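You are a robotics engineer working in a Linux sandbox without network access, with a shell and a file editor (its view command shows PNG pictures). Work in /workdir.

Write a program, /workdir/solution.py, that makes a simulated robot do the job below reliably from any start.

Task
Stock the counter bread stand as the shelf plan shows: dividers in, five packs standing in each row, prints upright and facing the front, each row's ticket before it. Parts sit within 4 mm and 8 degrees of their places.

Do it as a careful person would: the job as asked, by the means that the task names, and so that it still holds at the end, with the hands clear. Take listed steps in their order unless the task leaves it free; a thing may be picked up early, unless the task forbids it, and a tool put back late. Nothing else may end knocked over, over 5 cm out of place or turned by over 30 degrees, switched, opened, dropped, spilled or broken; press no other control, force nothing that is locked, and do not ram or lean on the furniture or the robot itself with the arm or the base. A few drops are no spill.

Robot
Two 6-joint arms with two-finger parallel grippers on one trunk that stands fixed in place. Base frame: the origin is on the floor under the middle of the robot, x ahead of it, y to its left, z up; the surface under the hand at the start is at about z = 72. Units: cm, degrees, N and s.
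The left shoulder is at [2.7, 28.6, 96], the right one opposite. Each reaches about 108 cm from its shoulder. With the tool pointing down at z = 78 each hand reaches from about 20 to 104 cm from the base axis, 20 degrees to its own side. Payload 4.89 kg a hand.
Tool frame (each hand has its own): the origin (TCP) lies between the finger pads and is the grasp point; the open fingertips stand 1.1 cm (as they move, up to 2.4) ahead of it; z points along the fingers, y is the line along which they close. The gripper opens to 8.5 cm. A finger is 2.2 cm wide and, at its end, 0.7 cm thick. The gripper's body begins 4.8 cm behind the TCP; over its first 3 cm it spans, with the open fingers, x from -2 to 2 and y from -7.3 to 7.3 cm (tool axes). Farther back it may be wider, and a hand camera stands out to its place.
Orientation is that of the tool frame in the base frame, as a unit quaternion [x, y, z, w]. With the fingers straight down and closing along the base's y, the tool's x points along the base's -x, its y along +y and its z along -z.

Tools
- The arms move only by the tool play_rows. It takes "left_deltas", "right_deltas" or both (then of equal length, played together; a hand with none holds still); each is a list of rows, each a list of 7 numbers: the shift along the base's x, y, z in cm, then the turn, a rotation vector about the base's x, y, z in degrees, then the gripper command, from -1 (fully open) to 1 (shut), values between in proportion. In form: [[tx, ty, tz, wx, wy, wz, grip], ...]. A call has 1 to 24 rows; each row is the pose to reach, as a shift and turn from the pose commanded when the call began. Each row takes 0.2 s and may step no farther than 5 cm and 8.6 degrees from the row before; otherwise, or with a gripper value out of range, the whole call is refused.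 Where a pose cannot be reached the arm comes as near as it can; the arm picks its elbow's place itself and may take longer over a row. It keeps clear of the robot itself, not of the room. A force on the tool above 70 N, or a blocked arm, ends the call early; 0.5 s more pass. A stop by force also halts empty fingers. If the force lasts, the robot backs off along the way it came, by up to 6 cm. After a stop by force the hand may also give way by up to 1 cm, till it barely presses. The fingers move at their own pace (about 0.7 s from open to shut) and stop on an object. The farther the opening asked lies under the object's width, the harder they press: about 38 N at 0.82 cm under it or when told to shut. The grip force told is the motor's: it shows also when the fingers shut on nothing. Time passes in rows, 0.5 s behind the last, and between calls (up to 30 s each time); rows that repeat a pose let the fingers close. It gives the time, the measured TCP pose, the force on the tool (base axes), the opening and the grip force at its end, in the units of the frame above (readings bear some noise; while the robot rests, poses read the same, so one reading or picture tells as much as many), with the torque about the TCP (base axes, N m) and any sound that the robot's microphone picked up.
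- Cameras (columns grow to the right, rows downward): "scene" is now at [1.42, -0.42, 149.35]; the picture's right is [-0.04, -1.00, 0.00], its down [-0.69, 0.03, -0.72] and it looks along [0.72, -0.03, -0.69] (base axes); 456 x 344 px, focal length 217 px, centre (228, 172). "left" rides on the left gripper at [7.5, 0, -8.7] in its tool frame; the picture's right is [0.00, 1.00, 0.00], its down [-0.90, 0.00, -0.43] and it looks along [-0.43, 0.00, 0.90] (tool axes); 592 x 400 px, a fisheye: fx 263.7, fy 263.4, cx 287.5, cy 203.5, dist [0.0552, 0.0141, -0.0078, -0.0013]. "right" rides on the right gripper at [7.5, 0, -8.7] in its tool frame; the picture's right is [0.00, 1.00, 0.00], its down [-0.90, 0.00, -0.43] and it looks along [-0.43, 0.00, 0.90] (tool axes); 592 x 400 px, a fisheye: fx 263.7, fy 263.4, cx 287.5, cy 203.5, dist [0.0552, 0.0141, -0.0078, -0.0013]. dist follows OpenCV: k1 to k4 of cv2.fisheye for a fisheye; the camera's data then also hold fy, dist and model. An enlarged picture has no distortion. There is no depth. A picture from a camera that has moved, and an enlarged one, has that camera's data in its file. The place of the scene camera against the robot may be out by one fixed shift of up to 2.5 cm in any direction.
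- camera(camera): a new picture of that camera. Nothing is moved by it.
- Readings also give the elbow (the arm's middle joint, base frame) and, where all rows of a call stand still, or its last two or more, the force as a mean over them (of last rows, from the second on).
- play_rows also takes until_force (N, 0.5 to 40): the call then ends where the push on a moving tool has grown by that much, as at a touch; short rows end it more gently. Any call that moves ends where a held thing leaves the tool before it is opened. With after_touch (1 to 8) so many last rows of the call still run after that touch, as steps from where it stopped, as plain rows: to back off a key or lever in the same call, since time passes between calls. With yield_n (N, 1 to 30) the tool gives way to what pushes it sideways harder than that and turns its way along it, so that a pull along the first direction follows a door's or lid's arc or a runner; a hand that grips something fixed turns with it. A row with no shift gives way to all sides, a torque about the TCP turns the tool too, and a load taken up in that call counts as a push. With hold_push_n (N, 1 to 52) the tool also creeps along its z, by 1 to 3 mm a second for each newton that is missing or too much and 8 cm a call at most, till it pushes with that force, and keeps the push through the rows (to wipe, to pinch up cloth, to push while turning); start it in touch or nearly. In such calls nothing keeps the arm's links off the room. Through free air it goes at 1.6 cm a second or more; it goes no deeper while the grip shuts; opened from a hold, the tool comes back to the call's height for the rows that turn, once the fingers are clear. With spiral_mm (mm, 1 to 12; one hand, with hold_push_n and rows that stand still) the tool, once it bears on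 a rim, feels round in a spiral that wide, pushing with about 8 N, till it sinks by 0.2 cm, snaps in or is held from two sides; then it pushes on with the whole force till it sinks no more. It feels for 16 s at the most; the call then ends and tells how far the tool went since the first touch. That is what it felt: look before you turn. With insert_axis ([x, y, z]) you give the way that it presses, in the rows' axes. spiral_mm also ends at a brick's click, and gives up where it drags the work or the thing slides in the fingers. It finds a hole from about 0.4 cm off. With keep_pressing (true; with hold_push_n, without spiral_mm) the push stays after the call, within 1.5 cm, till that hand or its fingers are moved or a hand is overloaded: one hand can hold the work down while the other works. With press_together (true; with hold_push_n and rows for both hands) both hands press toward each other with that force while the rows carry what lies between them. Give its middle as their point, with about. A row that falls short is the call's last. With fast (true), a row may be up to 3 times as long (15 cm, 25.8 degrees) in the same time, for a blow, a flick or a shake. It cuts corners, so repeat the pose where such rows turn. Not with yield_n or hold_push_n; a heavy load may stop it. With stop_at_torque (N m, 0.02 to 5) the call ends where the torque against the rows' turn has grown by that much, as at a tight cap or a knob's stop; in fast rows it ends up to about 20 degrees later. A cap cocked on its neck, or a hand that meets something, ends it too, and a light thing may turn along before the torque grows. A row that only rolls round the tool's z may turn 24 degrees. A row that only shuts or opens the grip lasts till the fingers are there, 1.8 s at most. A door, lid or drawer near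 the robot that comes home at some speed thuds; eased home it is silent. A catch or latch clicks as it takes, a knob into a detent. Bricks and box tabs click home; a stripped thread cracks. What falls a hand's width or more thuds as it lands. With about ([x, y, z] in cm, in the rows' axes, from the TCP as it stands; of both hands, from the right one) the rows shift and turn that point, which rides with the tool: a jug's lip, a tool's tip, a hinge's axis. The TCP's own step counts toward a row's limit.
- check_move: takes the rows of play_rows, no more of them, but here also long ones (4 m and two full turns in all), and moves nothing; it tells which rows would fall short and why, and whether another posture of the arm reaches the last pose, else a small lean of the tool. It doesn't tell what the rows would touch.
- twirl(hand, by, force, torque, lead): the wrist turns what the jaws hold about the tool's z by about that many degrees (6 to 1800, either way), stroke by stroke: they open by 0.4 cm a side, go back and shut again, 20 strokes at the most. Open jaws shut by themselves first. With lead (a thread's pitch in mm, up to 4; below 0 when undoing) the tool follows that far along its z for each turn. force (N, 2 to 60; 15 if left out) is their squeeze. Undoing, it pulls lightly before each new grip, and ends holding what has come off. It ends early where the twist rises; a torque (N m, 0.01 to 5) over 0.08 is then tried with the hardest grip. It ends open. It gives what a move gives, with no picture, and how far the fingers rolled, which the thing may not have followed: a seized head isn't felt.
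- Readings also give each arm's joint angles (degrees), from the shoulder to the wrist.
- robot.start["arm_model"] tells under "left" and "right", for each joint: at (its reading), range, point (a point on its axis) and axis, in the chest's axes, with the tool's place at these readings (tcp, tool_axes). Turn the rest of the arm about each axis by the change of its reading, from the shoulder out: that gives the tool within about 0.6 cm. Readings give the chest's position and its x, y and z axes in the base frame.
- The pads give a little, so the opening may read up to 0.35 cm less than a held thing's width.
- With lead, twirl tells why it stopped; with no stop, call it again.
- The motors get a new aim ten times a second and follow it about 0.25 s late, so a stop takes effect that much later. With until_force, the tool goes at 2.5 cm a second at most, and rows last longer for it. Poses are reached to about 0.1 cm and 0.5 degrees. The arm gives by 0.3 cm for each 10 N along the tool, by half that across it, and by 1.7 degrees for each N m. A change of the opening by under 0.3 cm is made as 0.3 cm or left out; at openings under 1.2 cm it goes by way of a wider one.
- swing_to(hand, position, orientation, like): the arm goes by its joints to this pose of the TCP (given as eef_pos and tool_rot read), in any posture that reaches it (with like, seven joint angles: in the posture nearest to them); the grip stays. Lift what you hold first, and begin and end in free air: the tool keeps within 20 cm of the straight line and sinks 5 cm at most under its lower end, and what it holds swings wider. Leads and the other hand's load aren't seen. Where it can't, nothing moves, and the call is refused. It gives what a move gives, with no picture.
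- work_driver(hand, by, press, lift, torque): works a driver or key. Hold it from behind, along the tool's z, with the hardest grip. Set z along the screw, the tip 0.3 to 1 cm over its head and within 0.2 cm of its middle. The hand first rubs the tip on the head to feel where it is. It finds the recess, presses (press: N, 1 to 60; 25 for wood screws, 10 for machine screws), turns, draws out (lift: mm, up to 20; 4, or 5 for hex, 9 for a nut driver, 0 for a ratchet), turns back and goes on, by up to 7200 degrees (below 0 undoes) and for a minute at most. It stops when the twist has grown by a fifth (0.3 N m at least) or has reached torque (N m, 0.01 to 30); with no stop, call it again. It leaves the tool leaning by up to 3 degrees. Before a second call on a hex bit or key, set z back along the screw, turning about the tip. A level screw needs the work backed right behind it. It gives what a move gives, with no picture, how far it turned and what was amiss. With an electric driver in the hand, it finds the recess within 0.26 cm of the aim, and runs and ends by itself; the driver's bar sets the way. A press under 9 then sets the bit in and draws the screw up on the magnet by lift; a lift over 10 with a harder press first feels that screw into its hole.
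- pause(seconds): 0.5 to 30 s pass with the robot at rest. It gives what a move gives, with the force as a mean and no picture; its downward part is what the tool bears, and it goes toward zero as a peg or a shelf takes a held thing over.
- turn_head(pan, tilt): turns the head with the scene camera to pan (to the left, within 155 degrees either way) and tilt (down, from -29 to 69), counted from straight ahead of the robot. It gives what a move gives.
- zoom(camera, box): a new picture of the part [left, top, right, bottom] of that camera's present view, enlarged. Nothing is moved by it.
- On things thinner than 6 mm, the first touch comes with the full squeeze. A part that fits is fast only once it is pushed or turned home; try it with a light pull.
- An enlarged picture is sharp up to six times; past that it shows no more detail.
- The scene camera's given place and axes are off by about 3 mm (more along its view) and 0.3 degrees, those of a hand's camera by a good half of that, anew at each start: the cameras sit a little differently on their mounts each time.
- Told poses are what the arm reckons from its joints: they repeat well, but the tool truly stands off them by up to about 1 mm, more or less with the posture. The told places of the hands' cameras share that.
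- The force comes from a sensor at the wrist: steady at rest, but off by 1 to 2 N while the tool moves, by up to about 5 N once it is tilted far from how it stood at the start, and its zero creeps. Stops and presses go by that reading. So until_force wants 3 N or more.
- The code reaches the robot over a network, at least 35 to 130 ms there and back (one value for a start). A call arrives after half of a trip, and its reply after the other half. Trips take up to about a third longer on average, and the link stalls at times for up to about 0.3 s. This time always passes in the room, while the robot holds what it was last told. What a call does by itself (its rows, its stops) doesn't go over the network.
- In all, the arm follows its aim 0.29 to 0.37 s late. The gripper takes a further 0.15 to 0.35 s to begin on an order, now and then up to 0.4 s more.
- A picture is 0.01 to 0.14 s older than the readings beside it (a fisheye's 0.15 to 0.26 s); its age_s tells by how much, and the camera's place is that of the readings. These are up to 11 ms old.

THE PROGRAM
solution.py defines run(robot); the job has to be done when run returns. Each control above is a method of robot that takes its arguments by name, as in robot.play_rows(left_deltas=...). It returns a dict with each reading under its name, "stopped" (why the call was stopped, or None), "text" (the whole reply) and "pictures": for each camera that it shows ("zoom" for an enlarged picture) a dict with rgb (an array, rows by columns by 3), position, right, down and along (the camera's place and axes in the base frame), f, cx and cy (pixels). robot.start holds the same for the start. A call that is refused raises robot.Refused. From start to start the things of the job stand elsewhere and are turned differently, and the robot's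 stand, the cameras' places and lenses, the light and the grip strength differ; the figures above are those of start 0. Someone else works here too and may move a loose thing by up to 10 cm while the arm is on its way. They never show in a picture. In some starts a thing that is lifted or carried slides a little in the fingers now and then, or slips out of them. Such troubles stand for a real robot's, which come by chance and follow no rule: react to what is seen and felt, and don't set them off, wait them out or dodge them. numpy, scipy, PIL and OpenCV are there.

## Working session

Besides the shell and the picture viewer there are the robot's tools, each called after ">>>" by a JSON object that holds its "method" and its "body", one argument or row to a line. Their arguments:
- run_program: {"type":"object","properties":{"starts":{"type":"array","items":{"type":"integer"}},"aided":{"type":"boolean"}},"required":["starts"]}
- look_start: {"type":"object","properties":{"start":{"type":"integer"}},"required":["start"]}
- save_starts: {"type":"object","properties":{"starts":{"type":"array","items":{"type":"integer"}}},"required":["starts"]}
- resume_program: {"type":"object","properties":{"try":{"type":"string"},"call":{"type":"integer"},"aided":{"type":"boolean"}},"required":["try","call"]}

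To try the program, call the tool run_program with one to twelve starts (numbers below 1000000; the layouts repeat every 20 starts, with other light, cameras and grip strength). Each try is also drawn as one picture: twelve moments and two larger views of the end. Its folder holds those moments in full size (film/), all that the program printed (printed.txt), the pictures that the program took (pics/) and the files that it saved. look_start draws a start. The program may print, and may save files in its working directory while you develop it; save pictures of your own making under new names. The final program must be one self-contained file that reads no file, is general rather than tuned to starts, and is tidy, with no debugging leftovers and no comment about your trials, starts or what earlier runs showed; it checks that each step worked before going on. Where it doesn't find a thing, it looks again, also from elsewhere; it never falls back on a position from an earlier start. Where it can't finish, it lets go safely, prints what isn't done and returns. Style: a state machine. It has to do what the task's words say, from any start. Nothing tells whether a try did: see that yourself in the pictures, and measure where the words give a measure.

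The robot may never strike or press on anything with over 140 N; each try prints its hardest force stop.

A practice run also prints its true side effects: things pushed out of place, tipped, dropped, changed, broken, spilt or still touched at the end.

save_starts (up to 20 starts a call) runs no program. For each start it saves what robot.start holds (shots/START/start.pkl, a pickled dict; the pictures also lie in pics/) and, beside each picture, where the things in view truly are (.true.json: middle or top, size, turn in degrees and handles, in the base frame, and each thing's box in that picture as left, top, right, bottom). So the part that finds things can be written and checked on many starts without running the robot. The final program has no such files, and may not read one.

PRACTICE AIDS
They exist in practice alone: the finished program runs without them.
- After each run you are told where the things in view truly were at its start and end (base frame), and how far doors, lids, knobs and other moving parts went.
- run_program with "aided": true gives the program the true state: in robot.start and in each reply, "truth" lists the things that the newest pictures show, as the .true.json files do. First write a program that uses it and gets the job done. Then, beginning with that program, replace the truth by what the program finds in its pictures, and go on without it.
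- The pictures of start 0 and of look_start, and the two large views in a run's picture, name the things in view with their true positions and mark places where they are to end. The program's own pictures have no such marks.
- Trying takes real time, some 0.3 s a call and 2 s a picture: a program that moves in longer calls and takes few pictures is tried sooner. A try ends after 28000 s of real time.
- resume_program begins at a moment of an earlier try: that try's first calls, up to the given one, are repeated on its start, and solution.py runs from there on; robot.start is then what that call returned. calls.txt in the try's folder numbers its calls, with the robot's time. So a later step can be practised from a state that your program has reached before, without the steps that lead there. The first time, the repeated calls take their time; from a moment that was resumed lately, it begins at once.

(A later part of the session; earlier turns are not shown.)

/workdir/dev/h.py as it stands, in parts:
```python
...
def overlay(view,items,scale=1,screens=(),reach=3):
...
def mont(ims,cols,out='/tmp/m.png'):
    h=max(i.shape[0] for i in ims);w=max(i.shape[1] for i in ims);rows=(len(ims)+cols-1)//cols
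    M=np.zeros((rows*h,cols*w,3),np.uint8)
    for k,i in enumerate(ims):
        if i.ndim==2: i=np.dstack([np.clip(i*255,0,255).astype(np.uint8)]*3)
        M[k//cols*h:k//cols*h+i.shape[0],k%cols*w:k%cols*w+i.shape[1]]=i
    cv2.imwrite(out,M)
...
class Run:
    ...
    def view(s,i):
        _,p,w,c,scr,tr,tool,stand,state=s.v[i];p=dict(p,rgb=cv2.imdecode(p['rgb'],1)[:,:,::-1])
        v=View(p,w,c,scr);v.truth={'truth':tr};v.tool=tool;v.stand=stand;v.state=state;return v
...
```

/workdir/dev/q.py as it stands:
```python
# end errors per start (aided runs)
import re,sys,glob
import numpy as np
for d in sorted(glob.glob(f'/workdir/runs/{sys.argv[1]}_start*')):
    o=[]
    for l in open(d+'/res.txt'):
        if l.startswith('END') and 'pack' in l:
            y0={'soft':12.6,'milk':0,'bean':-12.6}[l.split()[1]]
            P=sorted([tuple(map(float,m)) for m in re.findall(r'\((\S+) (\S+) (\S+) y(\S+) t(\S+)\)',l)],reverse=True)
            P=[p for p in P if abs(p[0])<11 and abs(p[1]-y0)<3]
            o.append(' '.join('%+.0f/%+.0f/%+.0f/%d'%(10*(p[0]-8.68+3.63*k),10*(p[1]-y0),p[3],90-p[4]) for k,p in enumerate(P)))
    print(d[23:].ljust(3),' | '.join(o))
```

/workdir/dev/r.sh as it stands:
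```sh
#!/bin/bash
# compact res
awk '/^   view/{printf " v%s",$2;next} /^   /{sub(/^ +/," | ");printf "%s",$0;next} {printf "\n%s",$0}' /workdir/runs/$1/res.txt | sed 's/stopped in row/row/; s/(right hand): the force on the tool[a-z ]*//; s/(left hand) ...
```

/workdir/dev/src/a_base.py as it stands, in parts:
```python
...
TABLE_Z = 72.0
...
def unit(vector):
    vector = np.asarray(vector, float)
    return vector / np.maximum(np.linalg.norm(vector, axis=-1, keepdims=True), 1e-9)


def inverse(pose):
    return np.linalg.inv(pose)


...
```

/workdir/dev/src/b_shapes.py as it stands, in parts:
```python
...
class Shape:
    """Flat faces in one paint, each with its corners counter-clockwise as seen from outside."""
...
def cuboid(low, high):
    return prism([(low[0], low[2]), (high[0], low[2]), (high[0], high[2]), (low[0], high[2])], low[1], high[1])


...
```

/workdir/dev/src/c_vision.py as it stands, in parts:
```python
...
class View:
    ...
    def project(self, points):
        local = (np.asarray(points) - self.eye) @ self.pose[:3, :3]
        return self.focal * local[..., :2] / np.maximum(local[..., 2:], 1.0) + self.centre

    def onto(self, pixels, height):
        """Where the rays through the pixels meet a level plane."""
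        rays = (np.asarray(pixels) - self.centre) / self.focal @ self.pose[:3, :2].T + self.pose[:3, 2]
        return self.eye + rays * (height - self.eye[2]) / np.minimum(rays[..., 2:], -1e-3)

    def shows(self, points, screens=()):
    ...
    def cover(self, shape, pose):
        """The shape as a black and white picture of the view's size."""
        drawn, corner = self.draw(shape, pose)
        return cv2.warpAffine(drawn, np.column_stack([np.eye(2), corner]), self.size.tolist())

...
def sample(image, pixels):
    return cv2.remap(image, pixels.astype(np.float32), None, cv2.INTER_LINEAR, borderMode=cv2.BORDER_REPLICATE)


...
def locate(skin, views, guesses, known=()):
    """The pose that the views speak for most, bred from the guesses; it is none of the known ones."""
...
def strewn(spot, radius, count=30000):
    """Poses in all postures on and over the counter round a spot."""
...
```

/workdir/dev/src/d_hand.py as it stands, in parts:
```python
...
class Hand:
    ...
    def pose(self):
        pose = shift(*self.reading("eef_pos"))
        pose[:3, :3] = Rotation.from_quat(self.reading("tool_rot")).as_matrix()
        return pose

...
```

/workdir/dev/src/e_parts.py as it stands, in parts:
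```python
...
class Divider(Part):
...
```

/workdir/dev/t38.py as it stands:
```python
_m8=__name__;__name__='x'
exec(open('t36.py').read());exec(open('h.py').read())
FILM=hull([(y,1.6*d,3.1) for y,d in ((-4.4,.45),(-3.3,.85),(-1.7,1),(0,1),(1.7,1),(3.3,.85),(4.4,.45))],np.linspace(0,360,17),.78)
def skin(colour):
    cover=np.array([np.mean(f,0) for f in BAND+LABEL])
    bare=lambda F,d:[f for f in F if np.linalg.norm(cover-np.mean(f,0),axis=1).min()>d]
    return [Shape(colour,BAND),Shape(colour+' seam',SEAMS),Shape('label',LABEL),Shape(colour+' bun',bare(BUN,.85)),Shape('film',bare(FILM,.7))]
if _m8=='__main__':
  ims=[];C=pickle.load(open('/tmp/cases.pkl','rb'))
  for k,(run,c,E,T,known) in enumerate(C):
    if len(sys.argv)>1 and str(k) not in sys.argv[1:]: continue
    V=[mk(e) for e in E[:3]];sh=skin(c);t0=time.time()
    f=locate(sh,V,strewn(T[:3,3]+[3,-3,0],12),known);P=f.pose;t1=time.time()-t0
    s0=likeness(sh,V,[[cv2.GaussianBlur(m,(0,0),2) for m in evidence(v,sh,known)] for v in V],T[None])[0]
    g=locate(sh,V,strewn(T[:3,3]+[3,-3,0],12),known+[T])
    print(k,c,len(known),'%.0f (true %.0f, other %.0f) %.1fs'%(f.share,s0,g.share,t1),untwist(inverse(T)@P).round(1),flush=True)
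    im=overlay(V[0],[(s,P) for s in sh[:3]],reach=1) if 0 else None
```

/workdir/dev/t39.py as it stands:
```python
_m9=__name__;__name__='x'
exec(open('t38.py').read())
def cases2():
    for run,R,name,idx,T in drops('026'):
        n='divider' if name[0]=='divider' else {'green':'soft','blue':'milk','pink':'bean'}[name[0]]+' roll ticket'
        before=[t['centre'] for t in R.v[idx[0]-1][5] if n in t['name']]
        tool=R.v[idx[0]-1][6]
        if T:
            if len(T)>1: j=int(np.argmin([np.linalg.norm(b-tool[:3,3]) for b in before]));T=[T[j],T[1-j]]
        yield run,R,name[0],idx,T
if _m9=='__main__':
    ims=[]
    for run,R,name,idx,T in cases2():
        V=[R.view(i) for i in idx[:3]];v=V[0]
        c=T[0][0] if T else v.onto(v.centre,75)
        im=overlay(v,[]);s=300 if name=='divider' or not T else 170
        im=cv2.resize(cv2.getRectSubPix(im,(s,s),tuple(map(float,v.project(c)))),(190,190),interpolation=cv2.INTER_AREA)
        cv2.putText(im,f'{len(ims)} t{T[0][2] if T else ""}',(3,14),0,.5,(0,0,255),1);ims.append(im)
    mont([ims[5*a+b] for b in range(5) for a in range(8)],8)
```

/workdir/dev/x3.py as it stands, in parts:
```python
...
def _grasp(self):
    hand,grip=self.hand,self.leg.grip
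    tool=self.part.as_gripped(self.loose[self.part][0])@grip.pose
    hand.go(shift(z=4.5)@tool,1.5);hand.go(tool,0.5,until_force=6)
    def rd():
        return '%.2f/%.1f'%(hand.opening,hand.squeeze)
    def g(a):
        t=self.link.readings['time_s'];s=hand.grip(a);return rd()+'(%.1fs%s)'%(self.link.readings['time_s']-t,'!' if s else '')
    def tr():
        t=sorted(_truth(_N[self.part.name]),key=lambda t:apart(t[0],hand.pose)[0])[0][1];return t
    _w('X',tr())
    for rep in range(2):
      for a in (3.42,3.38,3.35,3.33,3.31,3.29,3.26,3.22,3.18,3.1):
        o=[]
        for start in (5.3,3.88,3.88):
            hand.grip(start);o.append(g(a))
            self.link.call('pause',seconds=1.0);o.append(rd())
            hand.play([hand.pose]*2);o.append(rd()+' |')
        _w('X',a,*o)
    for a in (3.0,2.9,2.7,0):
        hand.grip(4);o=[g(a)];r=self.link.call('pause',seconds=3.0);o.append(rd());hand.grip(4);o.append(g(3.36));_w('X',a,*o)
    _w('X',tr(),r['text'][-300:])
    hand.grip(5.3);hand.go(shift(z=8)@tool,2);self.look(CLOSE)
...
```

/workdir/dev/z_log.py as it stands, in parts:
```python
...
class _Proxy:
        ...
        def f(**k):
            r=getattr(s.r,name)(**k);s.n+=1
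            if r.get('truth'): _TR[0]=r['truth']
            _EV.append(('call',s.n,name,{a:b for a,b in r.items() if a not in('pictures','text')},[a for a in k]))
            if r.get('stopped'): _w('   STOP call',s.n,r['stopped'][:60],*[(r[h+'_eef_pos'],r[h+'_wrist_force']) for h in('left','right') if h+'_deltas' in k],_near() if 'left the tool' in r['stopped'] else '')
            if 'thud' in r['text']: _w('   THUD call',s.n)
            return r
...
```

```bash
cd /workdir/dev && cat h.py t25.py t36.py v.py c.py t23.py; ls ../runs | tail -25; python s.py 025; python q.py 025
```

```text
# dev harness
import pickle,glob,time,sys,os
for _f in sorted(glob.glob('/workdir/dev/src/*.py')): exec(compile(open(_f).read(),_f,'exec'))
note=lambda *a:None
np.set_printoptions(suppress=True,linewidth=220,precision=2)
ST=(1,3,4,8,10,11)
def wp(picture):
    pixels = cv2.GaussianBlur(picture["rgb"], (0, 0), 2).reshape(-1, 3)
    low, high = np.percentile(pixels.min(1), [75, 95])
    return np.median(pixels[(pixels.min(1) >= low) & (pixels.min(1) <= high)], axis=0)
def load(s): return pickle.load(open(f'/workdir/runs/009_start{s}/log.pkl','rb'))
def truth(p,name):
    o=[]
    for t in p['truth']:
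        if name in t['name']:
            P=shift(*t['centre'])@turn(z=t['yaw']+90)
            if 'stand' in t['name']: P[2,3]=72
            if 'pack' in t['name']: P=P@turn(y=90-t['tilt'])
            o.append(P)
    return o
def overlay(view,items,scale=1,screens=(),reach=3):
    im=np.clip(view.colour*200,0,255).astype(np.uint8)[:,:,::-1].copy()
    im=cv2.resize(im,None,fx=scale,fy=scale,interpolation=cv2.INTER_CUBIC)
    Q=lambda q:tuple(np.round(16*((q+.5)*scale-.5)).astype(int).tolist())
    for shape,pose in items:
        a,b=shape.contour(apply(inverse(pose),view.eye))
        for u,v in zip(view.project(apply(pose,a)),view.project(apply(pose,b))): cv2.line(im,Q(u),Q(v),(0,0,255),1,cv2.LINE_AA,4)
        for e in Outline(shape,pose,view,reach,screens).edges: cv2.circle(im,Q(e),14,(0,255,255),-1,cv2.LINE_AA,4)
    return im
def mont(ims,cols,out='/tmp/m.png'):
    h=max(i.shape[0] for i in ims);w=max(i.shape[1] for i in ims);rows=(len(ims)+cols-1)//cols
    M=np.zeros((rows*h,cols*w,3),np.uint8)
    for k,i in enumerate(ims):
        if i.ndim==2: i=np.dstack([np.clip(i*255,0,255).astype(np.uint8)]*3)
        M[k//cols*h:k//cols*h+i.shape[0],k%cols*w:k%cols*w+i.shape[1]]=i
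    cv2.imwrite(out,M)
def err(P,T): return untwist(inverse(levelled(T))@P@inverse(T)@levelled(T))
def old(run):
    L=pickle.load(open(f'/workdir/runs/{run}/log.pkl','rb'))
    for p in L:
        if 'tcp' in p:
            T=shift(*p['tcp']);T[:3,:3]=Rotation.from_quat(p['q']).as_matrix();p['tool']=T
    return L
def resid(v,items,k=10,screens=(),reach=5):
    im=overlay(v,[])
    for sh,P in items:
        o=Outline(sh,P,v,reach,screens)
        for e,n,r in zip(o.edges,o.normals,o.misses(P)): cv2.line(im,tuple(e.round().astype(int).tolist()),tuple((e-k*r*n).round().astype(int).tolist()),(0,0,255) if r<0 else (0,255,0))
    return im
PADSCR=[(turn(z=a),(-3,4.85,-2.3),(3,9,0.85)) for a in (0,180)]
def padcal(L,idx,side):
    w=wp(L[idx[1]]);comp=dict(L[idx[0]]);comp['rgb']=np.max([L[i]['rgb'] for i in idx],0)
    v=View(comp,w,np.eye(4));m=twist(np.mean([untwist(inverse(L[i]['hands'][side][0])@View(L[i],w,np.eye(4)).pose) for i in idx],0));v.pose=m
    v.screens=[(turn(z=a),(-3,4.85,-5),(3,9,0.85)) for a in (0,180)]+[(np.eye(4),(-1.3,-9,-2.7),(0,9,-2.3))]
    f=fit([OPEN_PADS],[v],np.eye(4),[.2,.2,.2,.2,.2,.2],reaches=(16,8,5,3))
    return w,inverse(m)@inverse(f.pose)@m
def calviews(s):
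    L=load(s);C={'left':padcal(L,(6,7,8),'left'),'right':padcal(L,(12,13,14),'right'),'scene':(wp(L[4]),np.eye(4))}
    for p in L: p['view']=View(p,*C[p['cam']],gripper_boxes(*p['hands'][p['cam']]) if p['cam']!='scene' else ())
    return L
def modelfit(build,x0,sig,obs,rounds=4,reaches=(8,5,3)):
    """obs: (view, guess, spread, screens)"""
    x=np.array(x0,float);n=len(x)
    for rd in range(rounds):
        sh=build(x);D=[build(x+0.01*e) for e in np.eye(n)]
        A=np.diag(1/np.array(sig)**2);b=(x-x0)/np.array(sig)**2;out=[];rms=[]
        for v,G,sp,scr in obs:
            f=fit(sh,[v],G,sp,scr,reaches);out.append(f);J=[];R=[];piv=levelled(G);rest=inverse(piv)@G;off=untwist(inverse(piv)@f.pose@inverse(rest))
            for k,s in enumerate(sh):
                o=Outline(s,f.pose,v,4,scr)
                if not len(o.points): continue
                d=s.ends-s.starts;t=np.clip(((o.points[:,None]-s.starts)*d).sum(2)/((d*d).sum(1)+1e-12),0,1)
                e=np.linalg.norm(s.starts+t[...,None]*d-o.points[:,None],axis=2).argmin(1);t=t[np.arange(len(e)),e][:,None]
                r=o.misses(f.pose);cols=[(o.misses(piv@twist(off+0.01*a)@rest)-r)/.01 for a in np.eye(6)]
                for dd in D:
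                    o.points=dd[k].starts[e]*(1-t)+dd[k].ends[e]*t;cols.append((o.misses(f.pose)-r)/.01)
                J.append(np.column_stack(cols));R.append(r)
            if not J: continue
            J=np.vstack(J);R=np.concatenate(R);W=J.T/(1+R**2)/4;H=W@J;g=W@R;sp=np.maximum(sp,1e-3)
            H[:6,:6]+=np.diag(sp**-2.);g[:6]+=off/sp**2;K=H[6:,:6]@np.linalg.inv(H[:6,:6])
            A+=H[6:,6:]-K@H[:6,6:];b+=g[6:]-K@g[:6];rms.append(np.median(abs(R)))
        x-=np.linalg.solve(A,b);print(rd,x,'med',np.mean(rms).round(2),'share',np.mean([f.share for f in out]).round(2))
    print('sd',np.sqrt(np.diag(np.linalg.inv(A))))
    return x,out
def scenecal(L):
    T=truth(L[6],'stand')[0];S=fit([STAND,SLOTS],[L[i]['view'] for i in (6,7,8,12,13,14)],T,[.5,.5,0,0,0,1]).pose
    V=[L[i]['view'] for i in range(1,6)]
    f=fit([STAND],V,slide(STAND,V[0],S,4).pose,[1.5,1.5,1.5,0,0,.3],reaches=(16,10,5,3))
    for i in range(6): L[i]['view'].pose=S@inverse(f.pose)@L[i]['view'].pose
    return S,f
def mosaic(L):
    ref=L[4]['view'];v=View(L[4],np.ones(3),np.eye(4));v.pose=ref.pose;v.centre=ref.centre+[450,220];v.size=np.array([1400,620])
    g=np.stack(np.meshgrid(np.arange(1400),np.arange(620)),-1);v.colour=np.zeros((620,1400,3),np.float32)
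    for i in (0,1,2,5,3,4):
        u=L[i]['view'];q=(g-v.centre)/v.focal*u.focal+u.centre;ok=np.all((q>1)&(q<u.size-2),-1);v.colour[ok]=sample(u.colour,q)[ok]
    return v
class Run:
    def __init__(s,name):
        s.ev=pickle.load(open(glob.glob(f'/workdir/runs/{name}/log.pkl')[0],'rb'));s.v=[e for e in s.ev if e[0]=='view'];s.calls={e[1]:e[3] for e in s.ev if e[0]=='call'}
    def view(s,i):
        _,p,w,c,scr,tr,tool,stand,state=s.v[i];p=dict(p,rgb=cv2.imdecode(p['rgb'],1)[:,:,::-1])
        v=View(p,w,c,scr);v.truth={'truth':tr};v.tool=tool;v.stand=stand;v.state=state;return v
    def notes(s,i):
        k=[j for j,e in enumerate(s.ev) if e is s.v[i]][0];o=[]
        for e in s.ev[k+1:]:
            if e[0]=='view': break
            if e[0]=='note': o.append(e[1:])
        return o
NAMES={'green':'soft roll pack','blue':'milk roll pack','pink':'bean roll pack'}
def packviews():
    "(tag, view, colour, true loose packs)"
    for r in ('015_start12','015_start1','015_start8','013_start7'):
        R=Run(r);first=None;done=collections.Counter()
        for i,e in enumerate(R.v):
            n=[x[1] for k in (i,i+1) if k<len(R.v) for x in R.notes(k) if x[0]=='part']
            if e[8] in('find','approach') and e[1]['f']<500 and (n and 'pack' in n[0][0] or r=='015_start1' and 90<i<97):
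                v=R.view(i);c=n[0][0].split()[0] if n else 'blue';T=[t for t in truth(v.truth,NAMES[c]) if t[2,3]<76.5]
                if n and n[0][2][2,3]>76.5: continue
                if c=='pink':
                    if T: first=T[0]
                    if first is None: continue
                    T=[shift(*(5.17*k*levelled(first)[:3,0]))@first for k in range(5)];k=min(range(5),key=lambda k:apart(T[k],n[0][2])[0]);T=T[k:]
                if T: yield (r,i,e[8]),v,c,T
exec(open('/workdir/dev/h.py').read())
def drops(pattern='021'):
    for d in sorted(glob.glob(f'/workdir/runs/{pattern}_start*')):
        R=Run(d[14:]);name=None;idx=[]
        for l in open(d+'/res.txt'):
            w=l.split()
            if w[0]=='lost': name=w[1:3];idx=[];k=int(w[w.index('call')-1])
            elif w[0]=='view' and name: idx.append(int(w[1]))
            elif w[0]=='FELL':
                import re
                T=[eval(m) for m in re.findall(r'\(\[.*?\]\)',l)]
                yield d[14:],R,name,idx,T
                name=None
if __name__=='__main__':
    ims=[]
    for run,R,name,idx,T in drops():
        v=R.view(idx[0]);c=v.project(T[0][0]);im=overlay(v,[]);im=cv2.getRectSubPix(im,(220,220),tuple(map(float,c)))
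        cv2.putText(im,f'{len(ims)} {run[9:]} t{T[0][2]}',(3,14),0,.5,(0,255,255),1);ims.append(im)
    mont(ims,6)
_mm=__name__;__name__='x'
exec(open('t34.py').read())
def mk(e):
    _,p,w,c,scr,tr,tool,stand,state=e;v=View(dict(p,rgb=cv2.imdecode(p['rgb'],1)[:,:,::-1]),w,c,scr);v.truth={'truth':tr};v.tool=tool;v.stand=stand;return v
def truepose(c,yaw,tilt,h):
    "both roll signs"
    best=[]
    for sg in (1,-1):
        o=[]
        for r in np.arange(0,50,.5)*sg:
            s=np.clip(np.cos(np.radians(tilt))/np.cos(np.radians(r)),-1,1);P=shift(*c)@turn(z=yaw+90)@turn(x=r)@turn(y=np.degrees(np.arcsin(s)))
            o.append((abs(abs(P[2,:3])@[3.55,11.7,6.6]-h[1]+h[0])+.003*abs(r),P))
        best.append(min(o,key=lambda a:a[0])[1])
    return best
if _mm=='__main__':
    C=[]
    for k,(run,R,name,idx,T) in enumerate(drops()):
        V=[R.view(i) for i in idx[:3]];sh=skin(name[0]);maps=[[evidence(v,s.paint,2) for s in sh] for v in V]
        P=max(truepose(*T[0]),key=lambda P:score(sh,V,maps,P[None,:3,:3],P[None,:3,3])[0]);c=P[:3,3]
        known=[t for n in NAMES.values() for t in truth(V[0].truth,n) if np.linalg.norm(t[:3,3]-c)>1]
        known+=distinct([Fit(p,1) for v in V for p in Pack('pink').sightings(v) if np.linalg.norm(p[:3,3]-c)>3],0,3)
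        C.append((run,name[0],[R.v[i] for i in idx],P,known));print(k,untwist(inverse(levelled(P))@P)[3:].round(),end=' ')
    pickle.dump(C,open('/tmp/cases.pkl','wb'))
exec(open('/workdir/dev/h.py').read())
R=Run(sys.argv[1]);sc=float(sys.argv[2]);ims=[]
for i in map(int,sys.argv[3:]):
    v=R.view(i);it=[]
    for tag,a in R.notes(i):
        if tag=='stand': it.append((STAND,a[1]))
        if tag=='part':
            n=a[0].split();P=Divider() if n[0]=='divider' else {'pack':Pack,'ticket':Ticket}[n[1]](n[0]);it+=[(s,a[2]) for s in P.shapes]
    im=overlay(v,it if not os.environ.get('RAW') else [],sc);cv2.putText(im,f'{i} {v.state}',(5,20),0,.6,(255,0,255),2);ims.append(im)
mont(ims,min(len(ims),int(os.environ.get('C',3))))
exec(open('/workdir/dev/h.py').read())
R=Run(sys.argv[1]);name=sys.argv[2];side=sys.argv[3]
for n in range(int(sys.argv[4]),int(sys.argv[5])+1):
    c=R.calls.get(n)
    if not c or 'truth' not in c or side+'_eef_pos' not in c: continue
    st=truth(c,'stand')
    if not st: print(n,'no stand');continue
    S=st[0]
    print(n,c['time_s'],apply(inverse(S),c[side+'_eef_pos']),'F',c[side+'_wrist_force'],'T',c[side+'_ft_torque'],'o',c[side+'_opening'],c[side+'_grasp_force'],*[(apply(inverse(S),t['centre']).round(1).tolist(),t['yaw'],t['tilt'],t['foot_top_z']) for t in c['truth'] if name in t['name'] and np.linalg.norm(np.array(t['centre'])-c[side+'_eef_pos'])<float(os.environ.get('D',20))],(c['stopped'] or '')[:int(os.environ.get('S',20))])
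# offline planning over all layouts
exec(open('/workdir/dev/h.py').read())
import json
class R0: pass
def plan_pose(s):
    f=f'/tmp/plan{s}.pkl'
    if os.path.exists(f): return pickle.load(open(f,'rb'))
    for d in sorted(glob.glob('/workdir/runs/0[1-9]*_start*/log.pkl'))[::-1]:
        if int(d.split('start')[1].split('/')[0])%20==s:
            try:
                for e in Run(d.split('/')[3]).v:
                    for b in e[4]:
                        if tuple(b[1])[1]<-20: pickle.dump(b[0],open(f,'wb'));return b[0]
            except Exception: pass
def layout(s):
    r=R0();r.start=pickle.load(open(f'/workdir/shots/{s}/start.pkl','rb'));link=Link(r);H=[Hand(link,x) for x in('left','right')]
    T={}
    for c in ('scene','left','right'):
        for t in json.load(open(f'/workdir/shots/{s}/pics/000_{c}.true.json'))['things']: T[t['name'],tuple(t['centre'])]=t
    p={'truth':list(T.values())};C=Counter();C.stand=S=truth(p,'stand')[0];C.order=COLOURS;C.plan=plan_pose(s)
    if C.plan is None:
        q={10:(92.2,-15.2,-6),11:(97.2,3.3,2)}.get(s,(S[0,3]+21,S[1,3]+3,0));C.plan=shift(q[0],q[1],72.1)@turn(z=q[2])@PLAN_LEAN
    m=truth(p,'milk roll pack')[0];g=truth(p,'soft roll pack')[0];tk=truth(p,'soft roll ticket')[0]
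    col=lambda m,y=0:[levelled(m)@shift(5.17*k,y)@turn(y=15) for k in range(5)]
    return C,H,truth(p,'divider')[:2]+col(g)+col(m,-12.5)+col(m)+[tk,tk@shift(y=15.2),tk@shift(y=7.6)]
if __name__=='__main__':
  rng=np.random.default_rng(int(os.environ.get('SEED',0)));J=float(os.environ.get('J',0))
  for s in map(int,sys.argv[1:] or range(20)):
    C,H,src=layout(s);o=[];t0=time.time()
    D=shift(*rng.uniform(-J,J,2));C.stand=D@C.stand;C.plan=D@C.plan
    for task,P in zip(C.tasks(),src):
        w='';P=D@P
        for _ in range(3):
            leg=first_leg(C,H,task,P)
            if not leg: w+='XXX';break
            w+=leg.hand.side[0]+str([g is leg.grip for g in task.part.grips].index(True))
            if apart(leg.seat,task.seat)[0]<.1: break
            P=C.stand@leg.seat;w+='>'
        o.append(w);C.placed.append(task)
    print(s,*o,'%.1fs'%(time.time()-t0))
021_start18
021_start19
021_start3
021_start4
022_start15
023_start15
024_start15
025_start20
025_start21
025_start23
025_start24
025_start30
025_start31
025_start33
025_start36
025_start38
025_start39
026_start12
026_start14
026_start2
026_start5
026_start6
026_start7
026_start8
026_start9
025_start20 find 9 appr 21 grasp 21 lean 15 19 | slide@12:0.2/0.33
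025_start21 find 13 appr 21 grasp 21 lean -34 18 | stop:carry@13 lost@13 give_up@16
025_start23 find 8 appr 26 grasp 26 lean 2 89 | back_out@1 back_out@1 sag@1:5.86 back_out@1 slide@2:0.1/0.39 back_out@14 slide@14:0.5/0.48 back_out@14 back_out@14 back_out@15 back_out@15 back_out@15 back_out@15 back_out@15
025_start24 find 13 appr 25 grasp 24 lean -86 35 | sag@0:1.08 back_out@3 back_out@4 slide@4:-0.1/0.37 stop:grasp@4 stop:grasp@4 stop:grasp@4 back_out@4 back_out@4 back_out@4 slide@4:-0.2/0.37 back_out@4 back_out@4 back_out@4
025_start30 find 11 appr 21 grasp 21 lean -31 18 | back_out@0 back_out@1 stop:carry@13 stop:carry@13 lost@13 give_up@16 stop:carry@16 THUD@16 lost@16
025_start31 find 7 appr 21 grasp 20 lean 14 18 | slide@10:0.1/0.37 slide@12:0.1/0.39 stop:lean@12 slide@14:0.0/0.34 slide@16:0.1/0.34 back_out@17 back_out@19 back_out@19
025_start33 find 10 appr 20 grasp 20 lean -45 18 | slide@11:0.5/0.52 stop:carry@15 lost@15 give_up@16
025_start36 find 7 appr 20 grasp 20 lean 15 20 |
025_start38 find 8 appr 21 grasp 21 lean 15 18 |
025_start39 find 11 appr 22 grasp 21 lean -28 20 | sag@0:0.98 stop:carry@5 lost@5 stop:carry@12 lost@12 give_up@16 back_out@18 back_out@18 back_out@18 back_out@18 back_out@18
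20  +0/+2/+0/16 +0/+1/+0/15 +1/+2/+0/16 +1/+1/+0/17 +1/+1/+0/18 | +0/+2/+0/15 +0/+2/+1/16 +1/-1/+1/18 +1/+1/+1/18 +1/+1/+1/19 | +1/+2/+0/17
21  +0/+0/+0/16 -0/+2/+1/16 +1/+2/+1/17 +0/+1/+1/18 +0/+0/+2/17 | +0/+1/+0/17 -0/+1/+2/14 +1/+1/+1/16 +1/+0/+3/15 | +0/+1/+0/15
23  +0/+2/+0/16 -0/+3/+0/17 +1/+3/+0/15 +1/+1/+0/15 +1/+0/+0/15 | +1/-3/+0/14 -18/-1/-5/89 -80/+2/-178/53 | +1/+2/+0/17
24  +0/+2/+0/15 -1/+2/+0/35 -12/+0/+3/-9 | +0/+1/+1/19 +0/+0/+1/17 +1/+1/+0/12 +2/+2/+0/16 | +0/+1/+0/15
30  +0/-1/+0/16 +0/-1/+0/16 +1/+0/+0/16 +1/-1/+0/17 +2/+0/+0/18 | -1/+1/+0/14 -0/+0/+0/15 -0/-1/+0/16 +0/+1/+1/18 | -1/-1/+0/14
31  +1/+0/+0/17 +2/-1/+0/15 +2/+0/+0/17 +2/+1/+0/17 +2/+0/+0/18 | +1/-0/-1/15 +2/-0/-1/14 +2/+0/+0/16 +2/+1/+1/17 +2/+2/+1/18 | -1/+1/+0/17
33  -1/+1/+0/15 -0/+0/+0/14 -0/+0/+0/15 +0/+0/+0/16 +0/+0/+0/18 | -1/+1/+0/18 -0/+1/+1/15 -0/+0/+1/16 +0/+1/+1/16 | +1/+0/+0/13
36  +0/+0/+0/15 +2/+1/+0/16 +2/+1/+0/16 +2/+0/+0/17 +1/+0/+1/18 | +0/+1/+0/17 +0/+1/+1/17 +1/+1/+0/17 +0/+1/+1/19 +0/+1/+1/20 | +0/+2/+0/17
38  -1/+2/+0/17 -0/+2/+2/17 -0/+1/+0/15 +1/+1/+2/17 +1/+0/+2/17 | +0/+1/+0/15 +0/+1/+0/16 +1/+1/+2/16 +1/+0/+2/17 +1/+1/+2/18 | +2/+3/+0/17
39  +1/+0/+0/17 +2/-1/+0/15 +2/+0/+0/15 +2/+1/+0/18 +2/+0/+0/18 | -1/-2/+0/20 -0/+0/+0/17 -0/-1/+1/17 +0/+1/+0/17 | -1/+0/-1/17
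```

```bash
cd /workdir/dev && grep -h "   wall" ../runs/025_start*/res.txt ../runs/020_start*/res.txt | awk '{printf "%s; ",$0}' | sed 's/  */ /g; s/wall//g'; echo; ./r.sh 025_start30 | head -40 | tail -33 | cut -c1-260
```

```text
  0.21 [-1.1 -0.3 -0.6];  0.2 [-1.2 -1. 0.4];  -0.17 [-0.2 -2. -0.4];  0.2 [-1. -0.2 0. ];  0.26 [ 0. 1.2 -0.4];  -0.32 [-2.4 0.7 -0.2];  -0.42 [-2.2 0.3 -0.6];  0.14 [0.3 1.7 0. ];  0.1 [-0.4 1.3 -0.6];  0.13 [-0.4 1.3 -0.6];  -0.63 [0.8 2.1 0.8];  -0.56 [-0.3 0.4 0.7];  -0.31 [0.3 1.6 0.9];  0.3 [-0.2 1.5 1.4];  0.17 [-0.8 0.3 0.2];  0.14 [0.3 2.4 0. ];  0.19 [-0.8 0.3 -0.4];  0.11 [-0.3 0.3 -0.7];  0.21 [-1.1 0.5 -0.4];  0.06 [-1.4 1.2 -1.3];  0.2 [-0.9 0.3 -0.7];  0.1 [-0.6 0.5 0. ];  0.25 [-0.5 0.4 0.3];  0.21 [-1.2 0.4 0.4];  0.21 [-0.7 -0.1 -0.5];  0.19 [ 0.2 0.1 -1.2];  0.14 [-0.4 -1. -0.9];  0.18 [-0.1 -1.3 -1. ];  0.23 [0.2 0.2 0. ];  0.15 [-0.9 -0.2 -0.1];  0.15 [-0.3 -0.4 0.2];  0.12 [-1.1 -0.8 -0.1];  -0.2 [-0.6 0.7 -1.2];  0.12 [-0.9 0.2 -0.6];  0.16 [-1.3 -0.4 -0.2];  0.13 [-0.1 1. 0.4];  0.42 [-0.3 0.1 0.6];  0.47 [-1.2 1. -0.7];  0.13 [-1.7 0.4 0.2];  0.15 [-0.8 0.7 -1. ];  0.12 [-0.4 0.6 -0.6];  -0.13 [-0.5 1.4 0.4];  0.07 [-1.4 0.3 -0.2];  -0.29 [-0.3 1.6 -0.4];  0.19 [-1.3 0.4 0.5];  0.12 [-0.6 -0.5 -0.5];  0.21 [-0.6 0. -0.8];  0.17 [-1.2 0. -0.3];  0.17 [-1. 0.2 -0.1];  0.36 [ 0.1 1. -1.3];  0.07 [ 1. 2.3 -0.3]; 
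approach divider 0 call 43 t 73.2 | leg right [0. 0. 0.] [1.9 6.3 4.9] v10 | part divider 1.0 at [ 0.47 -43.75 3.3 ] roll,lean [0. 0.] yaw 7.1 err [-0.37 -0.02 -0. ] dyaw -0.1 truetilt 0
grasp divider 0 call 45 t 76.9
carry divider 0 call 48 t 83.4
align divider 0 call 50 t 89.3 v11 | stand 0.93 [-0.04 -0.08 0. -0.35] | part divider 0.77 at [ 1.9 0.14 14.43] roll,lean [0.3 0. ] yaw -0.0 err [-0.35 0.01 0.03] dyaw -0.4 truetilt 0
enter divider 0 call 51 t 89.3
perch divider 0 call 52 t 91.7 | STOP call 54 row 6 ([72.62, -7.96, 79.68], [-0.1, 1.2, 0.8]) | sag 0.32 [-0.1 1.2 0.8] TRUE [1.52 6.21 6. ] y0 t6 h[74.4, 81.7]
feel_wall divider 0 call 57 t 102.6 | STOP call 59 row 4 ([72.35, -7.97, 82.07], [0.8, 2.1, 0.8]) | wall -0.63 [0.8 2.1 0.8]
insert divider 0 call 59 t 105.8 | STOP call 60 row 10 ([72.11, -7.9, 81.48], [2.9, 1.0, 2.1]) | in [-0.45 0.08 2.9 ] [2.9 1. 2.1] TRUE [1.62 6.22 8.1 ] y0 t7 h[76.3, 83.8]
back_out divider 0 call 60 t 108.4
carry divider 0 call 61 t 111.1
align divider 0 call 63 t 114.6 v12 | stand 0.94 [-0.03 -0.07 -0. -0.34] | part divider 0.77 at [ 1.24 0.01 14.42] roll,lean [0.1 0.1] yaw 0.2 err [-0.71 0.03 -0.08] dyaw -0.1 truetilt 3
enter divider 0 call 64 t 114.6
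perch divider 0 call 65 t 116.9 | STOP call 67 row 6 ([72.53, -7.89, 79.46], [-0.7, 0.3, 0.1]) | sag 0.1 [-0.7 0.3 0.1] TRUE [1.72 6.23 5.9 ] y0 t5 h[74.4, 81.4]
feel_wall divider 0 call 70 t 128.1 | STOP call 72 row 5 ([72.43, -7.9, 82.12], [-0.3, 0.4, 0.7]) | wall -0.56 [-0.3 0.4 0.7]
insert divider 0 call 72 t 131.8 | in [-0.01 0.05 -0.1 ] [-0.5 2.6 3.2] TRUE [1.82 6.24 4.9 ] y0 t0 h[74.4, 79.4]
release divider 0 call 74 t 138.5
verify divider 0 call 76 t 143.2 v13 | stand 0.81 [-0.07 -0.04 -0.02 -0.53] | part divider 0.94 at [1.93 6.29 4.91] roll,lean [-0. 0.] yaw 0.2 err [0.06 0.01 0.01] dyaw -0.3 truetilt 0
tick_off divider 0 call 77 t 143.2
choose divider 1 call 77 t 143.2
approach divider 1 call 77 t 143.2 | leg right [0. 0. 0.] [ 1.9 -6.3 4.9] v14 | part divider 1.0 at [ 0.66 -40.08 3.3 ] roll,lean [ 0. -0.] yaw 7.4 err [ 0.03 -0.02 -0. ] dyaw -0.1 truetilt 0
grasp divider 1 call 79 t 147.6
carry divider 1 call 82 t 153.9
align divider 1 call 84 t 159.8 v15 | stand 0.91 [-0.04 -0.11 0. -0.33] | part divider 0.84 at [ 1.25 0.11 14.44] roll,lean [0.1 0.3] yaw -0.0 err [ 0.1 -0.02 0.04] dyaw -0.3 truetilt 1
enter divider 1 call 85 t 159.8
perch divider 1 call 86 t 162.1 | STOP call 88 row 5 ([71.19, -20.44, 79.71], [0.6, 1.0, 1.5]) | sag 0.35 [0.6 1. 1.5] TRUE [ 1. -6.33 6. ] y0 t6 h[74.4, 81.7]
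feel_wall divider 1 call 91 t 173.1 | STOP call 93 row 7 ([71.27, -20.52, 82.07], [0.3, 1.6, 0.9]) | wall -0.31 [0.3 1.6 0.9]
insert divider 1 call 93 t 177.0 | STOP call 94 row 24 ([71.6, -20.46, 79.2], [3.0, 4.1, 0.6]) | in [0.12 0.07 0.62] [3. 4.1 0.6] TRUE [ 1.51 -6.37 5.9 ] y0 t6 h[74.4, 81.5]
back_out divider 1 call 94 t 182.3
carry divider 1 call 95 t 185.6
align divider 1 call 97 t 189.1 v16 | stand 0.92 [-0.04 -0.11 -0.01 -0.36] | part divider 0.82 at [ 1.54 0. 14.44] roll,lean [ 0.2 -0.1] yaw -0.1 err [ 0.08 0.04 -0.36] dyaw -0.4 truetilt 6
enter divider 1 call 98 t 189.1
perch divider 1 call 99 t 191.4 | STOP call 101 row 7 ([71.09, -20.43, 79.23], [-0.4, 1.0, 1.9]) | sag -0.13 [-0.4 1. 1.9] TRUE [ 0.91 -6.34 6. ] y0 t6 h[74.4, 81.7]
feel_wall divider 1 call 104 t 203.0 | STOP call 106 row 20 ([71.88, -20.51, 82.06], [-0.2, 1.5, 1.4]) | wall 0.3 [-0.2 1.5 1.4]
```

```bash
cd /workdir/dev && cat > t41.py <<'E'
_m1=__name__;__name__='x'
exec(open('t39.py').read())
if _m1=='__main__':
  ims=[]
  for k,(run,R,name,idx,T) in enumerate(cases2()):
    if name!='divider': continue
    v=R.view(idx[0]);c=T[0][0] if T else v.onto(v.centre,75)
    im=cv2.resize(cv2.getRectSubPix(overlay(v,[]),(340,340),tuple(map(float,v.project(c)))),(300,300),interpolation=cv2.INTER_AREA)
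    cv2.putText(im,f'{k} t{T[0][2] if T else ""}',(3,14),0,.5,(0,0,255),1);ims.append(im);print(k,T[:1])
  mont(ims,4)
E
python t41.py; grep -h DROP ../runs/026_start*/res.txt | awk '{printf "%s ",$2}'
```

```text
3 [([72.5, -36.8, 72.4], -97.0, 85, [72.0, 72.8])]
4 [([81.8, -29.7, 78.1], -6.0, 88, [73.8, 82.3])]
8 [([78.1, -28.6, 78.2], -25.0, 123, [74.2, 82.1])]
9 [([75.2, -45.3, 75.3], -71.0, 11, [72.8, 77.8])]
13 [([71.7, -44.1, 75.3], -78.0, 11, [72.8, 77.8])]
14 [([74.2, -47.3, 75.3], -79.0, 11, [72.8, 77.8])]
18 [([70.0, -37.2, 73.7], 91.0, 128, [72.0, 75.3])]
19 [([65.6, -54.5, 72.1], 91.0, 90, [72.0, 72.3])]
23 [([73.5, -54.5, 75.3], -71.0, 0, [72.8, 77.8])]
24 [([73.3, -47.9, 72.1], -90.0, 90, [72.0, 72.3])]
28 [([71.4, -56.2, 75.3], -69.0, 0, [72.8, 77.8])]
29 [([71.6, -49.0, 72.1], 93.0, 90, [72.0, 72.3])]
33 [([71.6, -45.9, 75.3], -95.0, 0, [72.8, 77.8])]
34 [([73.3, -42.4, 75.3], -95.0, 0, [72.8, 77.8])]
38 [([71.0, -34.0, 79.3], -72.0, 89, [79.0, 79.6])]
39 [([72.1, -41.3, 79.1], -95.0, 88, [78.9, 79.3])]
20.26 2.85 11.85 10.58 20.06 16.98 5.66 6.7 2.83 8.74 10.78 23.81 7.18 7.29 13.01 10.67 13.75 11.02 24.86 11.29 12.62 15.12 24.32 1.71 11.87 23.43 11.38 4.61 4.25 15.42 10.05 20.46 11.27 3.34 2.74 9.84 2.66 6.77 23.21 16.6 
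```

View /tmp/m.png

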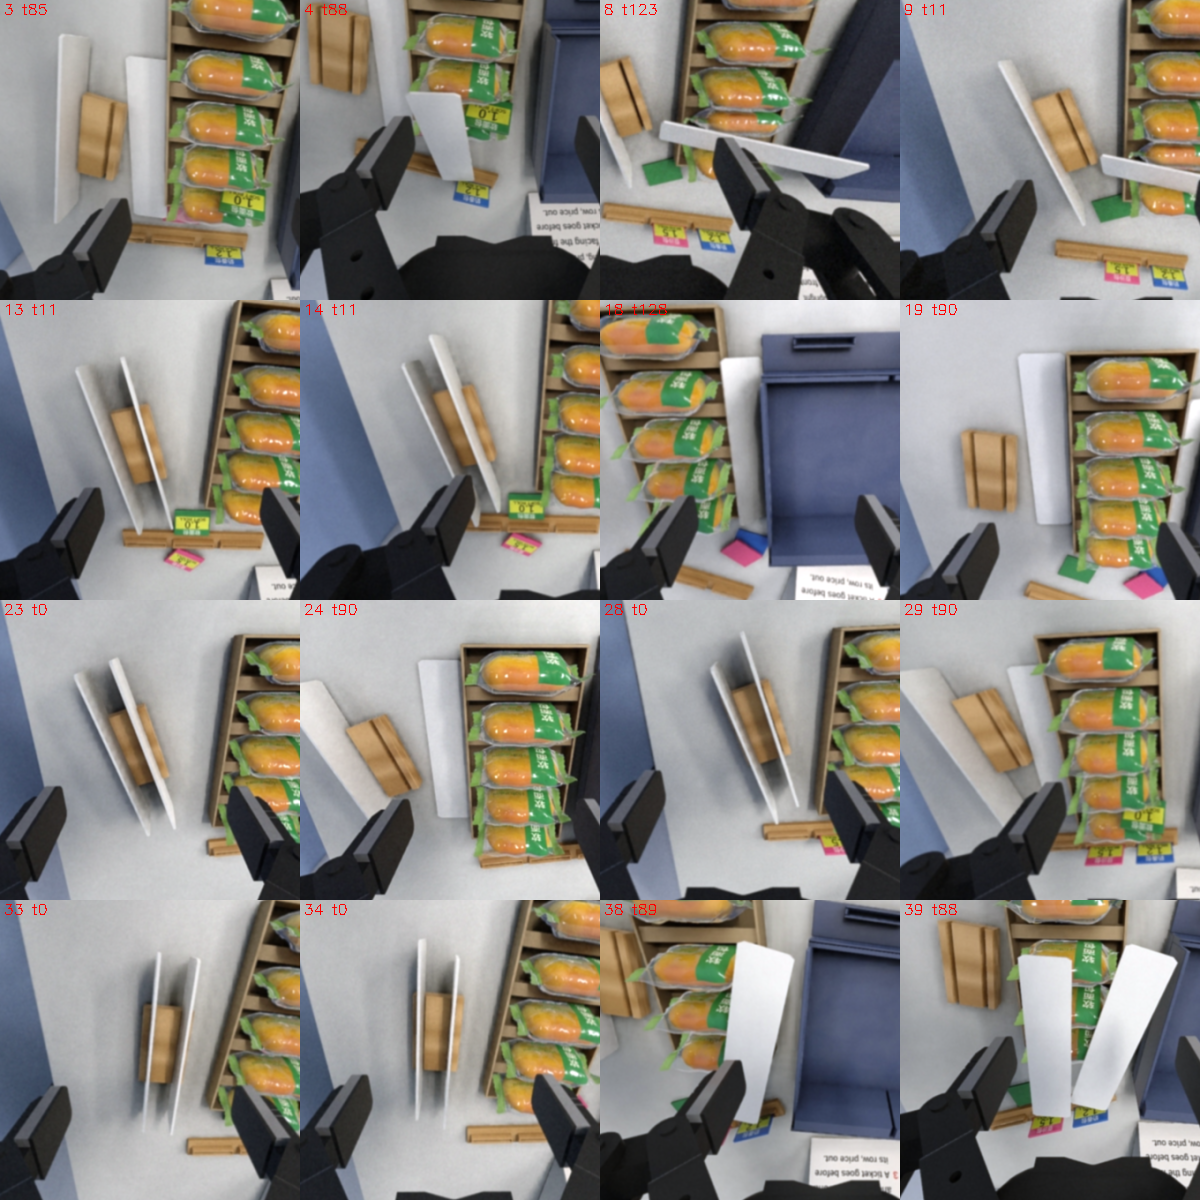

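```bash
cd /workdir/dev && cat > t42.py <<'E'
_m2=__name__;__name__='x'
exec(open('t39.py').read())
xs=np.linspace(-10.85,10.85,15);zs=np.linspace(-2.5,2.5,6)
def ftile(x0,x1,z0,z1): return cuboid((x0,-.15,z0),(x1,.15,z1))[:2]
FACES=[f for a,b in zip(xs[::2],xs[2::2]) for c,d in ((-2.5,-1),(-1,1),(1,2.5)) for f in ftile(a,b,c,d)]
RIM=[ftile(x-.5,x+.5,z-.5,z+.5)[0]*[1,0,1] for x,z in [(x,z) for x in np.linspace(-10.3,10.3,20) for z in(-2.5,2.5)]+[(x,z) for x in(-10.85,10.85) for z in np.linspace(-2,2,10)]]
SK=[Shape('plastic',FACES),Shape('rim',RIM)]
A=float(os.environ.get('A',.012));B=float(os.environ.get('B',2));CC=float(os.environ.get('CC',.2))
def evidence(view,skin,known):
    tones=np.log(view.colour+0.05)@np.array([[1,0,0],[-1,1,1],[0,-1,0]],np.float32)
    grid=np.stack(np.meshgrid(*(np.arange(2,size,4) for size in view.size)),axis=-1)
    shown=view.shows(view.onto(grid,TABLE_Z+3).reshape(-1,3)).reshape(grid.shape[:2]);shown=cv2.resize(shown.astype(np.float32),view.size.tolist())
    white=np.exp(-.5*np.sum(((tones-(0,0,.2))/(.08,.08,.5))**2,2)).astype(np.float32)
    pl=np.log(.2+.8*white)+CC
    e=cv2.morphologyEx(cv2.GaussianBlur(tones[...,2],(0,0),.7),cv2.MORPH_GRADIENT,np.ones((3,3)))/2
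    rim=np.clip(e/A,0,B+1)*cv2.dilate(white,np.ones((5,5)))-1
    taken=sum((view.cover(Shape('x',cuboid(-Divider.half,Divider.half)),p) for p in known),np.zeros(shown.shape));most=np.where(cv2.dilate(taken,np.ones((15,15)))>0,0,3.5)
    return [(shown*np.minimum(m,most)).astype(np.float32) for m in(pl,rim)]
def likeness(skin,views,odds,poses):
    total=np.zeros(len(poses))
    for view,maps in zip(views,odds):
        local=(inverse(view.pose)[:3]@poses).astype(np.float32);sight=-np.einsum("nij,ni->nj",local[...,:3],unit(local[...,3]))
        for shape,image in zip(skin,maps):
            points=local[...,:3]@shape.middles.T.astype(np.float32)+local[...,3:]
            pixels=view.focal*(points[:,:2]/points[:,2:]).transpose(0,2,1)+view.centre
            seen=sight@shape.areas.T if shape.paint!='rim' else .6
            total+=np.sum(sample(image,pixels)*np.maximum(seen,0),axis=1)
    return total/len(views)
if _m2=='__main__':
  ims=[]
  for k,(run,R,name,idx,T) in enumerate(cases2()):
    if name!='divider': continue
    V=[R.view(i) for i in idx[:3]];c=np.array(T[0][0])
    fs=[]
    for j in range(3): fs.append(locate(SK,V,strewn(c+[3,-3,0],12),[f.pose for f in fs]))
    def d(f):
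        t=min(T,key=lambda t:np.linalg.norm(f.pose[:3,3]-t[0]));P=f.pose
        return '%.0f %s t%.0f/%d'%(f.share,((P[:3,3]-t[0])@P[:3,:3]).round(1),np.degrees(np.arccos(abs(P[2,2]))),t[2])
    print(k,*map(d,fs),sep=' | ',flush=True)
    v=V[0];im=cv2.resize(cv2.getRectSubPix(overlay(v,[(Shape('dark',cuboid(-Divider.half,Divider.half)),f.pose) for f in fs[:2]],reach=1),(340,340),tuple(map(float,v.project(c)))),(240,240),interpolation=cv2.INTER_AREA);ims.append(im)
  mont(ims,4)
E
time python t42.py
```

```text
3 | 50 [ 0.1 -0.4  0.3] t67/85 | 25 [-0.   0.8 -0.3] t15/0 | 16 [-18.1 -21.    0.8] t64/85
4 | 33 [-0.1  0.7  0.1] t66/85 | 17 [-17.9   7.2  -8.6] t67/88 | 9 [-9.6  8.8 -9.3] t41/88
8 | 28 [-0.3  1.1  0.3] t31/123 | 22 [-3.7 -8.8 14.5] t81/123 | 15 [-3.4  3.8 -6.6] t85/0
9 | 24 [ 9.9  0.9 -6.6] t61/11 | 20 [-6.9 -1.  -7.8] t71/11 | 18 [-6.4 -6.   3.9] t22/11
13 | 31 [ 0.2  0.2 -0.1] t14/11 | 27 [-7.3  3.   4.4] t88/11 | 15 [-0.3 -0.4  4.1] t14/0
14 | 21 [ 1.8  0.4 -3.3] t23/11 | 16 [-14.1 -23.1  13.5] t56/11 | 14 [-7.3 -1.6  7.7] t89/11
18 | 22 [-13.1  15.4   6.2] t44/128 | 17 [ 7.3 16.2 -8.5] t84/128 | 16 [0.1 7.9 6.7] t49/0
19 | 29 [-0.3  0.8 -0.1] t69/90 | 17 [ 11.1 -16.1 -11.9] t41/90 | 13 [  0.9 -12.8   6.5] t40/90
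23 | 25 [ 0.1 -0.2  2.3] t16/0 | 18 [-1.5  1.2 -3.2] t19/0 | 16 [ 8.2 -2.7  5.8] t88/0
24 | 48 [-0.1  0.9  0.1] t68/90 | 23 [ 1.4  0.8 -0.1] t10/11 | 13 [-6.5 16.1 14.7] t28/90
28 | 25 [ 9.5 -6.4 -1.6] t75/0 | 26 [-5.2 -0.1 -7.8] t82/0 | 14 [  4.9  13.3 -10.7] t85/0
29 | 27 [ 0.  -0.9 -0.1] t62/90 | 20 [ 0.3  1.1 -0.3] t21/0 | 13 [13.5 19.3 13.9] t59/90
33 | 27 [ 0.5  0.3 -8.1] t90/0 | 27 [-11.3  -0.5   5.8] t46/0 | 17 [ 3.  -0.3  7.7] t85/0
34 | 28 [ 0.  -0.   0.3] t2/0 | 20 [-0.5 -0.4 -7.8] t88/0 | 16 [-5.   1.6 13.5] t76/0
38 | 34 [-1.1 -0.1  0. ] t89/89 | 28 [ 13.7 -13.4   2.1] t65/89 | 11 [-21.7 -12.7  15.6] t53/89
39 | 63 [ 0.  -0.2  0. ] t89/89 | 45 [0.  0.1 0.1] t89/88 | 24 [10.9 12.7  1.6] t70/89
real	1m36.266s
user	2m6.726s
sys	0m5.417s
```

```bash
cd /workdir/dev && cat > t43.py <<'E'
_m3=__name__;__name__='x'
exec(open('t42.py').read())
def ring(d): return [ftile(x-.5,x+.5,z-.5,z+.5)[0]*[1,0,1] for x,z in [(x,z) for x in np.linspace(-10.3,10.3,18) for z in(-2.5-d,2.5+d)]+[(x,z) for x in(-10.85-d,10.85+d) for z in np.linspace(-2,2,8)]]]
SK=[Shape('plastic',FACES),Shape('rim',ring(-.15)),Shape('rim',ring(.3))]
def evidence(view,skin,known):
    tones=np.log(view.colour+0.05)@np.array([[1,0,0],[-1,1,1],[0,-1,0]],np.float32)
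    grid=np.stack(np.meshgrid(*(np.arange(2,size,4) for size in view.size)),axis=-1)
    shown=view.shows(view.onto(grid,TABLE_Z+3).reshape(-1,3)).reshape(grid.shape[:2]);shown=cv2.resize(shown.astype(np.float32),view.size.tolist())
    white=np.exp(-.5*np.sum(((tones-(0,0,.1))/(.1,.1,.6))**2,2)).astype(np.float32)
    L=tones[...,2].copy();D=np.clip((L-cv2.GaussianBlur(L,(0,0),4))/A,-B,B)
    pl=np.log(.1+.9*white)
    taken=sum((view.cover(Shape('x',cuboid(-Divider.half,Divider.half)),p) for p in known),np.zeros(shown.shape));most=np.where(cv2.dilate(taken,np.ones((15,15)))>0,0,3.5)
    return [(shown*np.minimum(m,most)).astype(np.float32) for m in(pl+CC+np.minimum(D,0)*.5,np.minimum(D,D*white)+pl,-D)]
exec(open('t42.py').read().split("if _m2=='__main__':")[1].replace('\n  ','\n').replace('range(3)','range(2)'))
E
(A=.015 B=1.2 CC=.15 python t43.py > /tmp/a.txt & A=.03 B=1.2 CC=.1 python t43.py > /tmp/b.txt; wait; paste /tmp/a.txt /tmp/b.txt)
```

```text
  File "/workdir/dev/t43.py", line 3
    def ring(d): return [ftile(x-.5,x+.5,z-.5,z+.5)[0]*[1,0,1] for x,z in [(x,z) for x in np.linspace(-10.3,10.3,18) for z in(-2.5-d,2.5+d)]+[(x,z) for x in(-10.85-d,10.85+d) for z in np.linspace(-2,2,8)]]]
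                                                                                                                                                                                                             ^
SyntaxError: unmatched ']'
  File "/workdir/dev/t43.py", line 3
    def ring(d): return [ftile(x-.5,x+.5,z-.5,z+.5)[0]*[1,0,1] for x,z in [(x,z) for x in np.linspace(-10.3,10.3,18) for z in(-2.5-d,2.5+d)]+[(x,z) for x in(-10.85-d,10.85+d) for z in np.linspace(-2,2,8)]]]
                                                                                                                                                                                                             ^
SyntaxError: unmatched ']'
```

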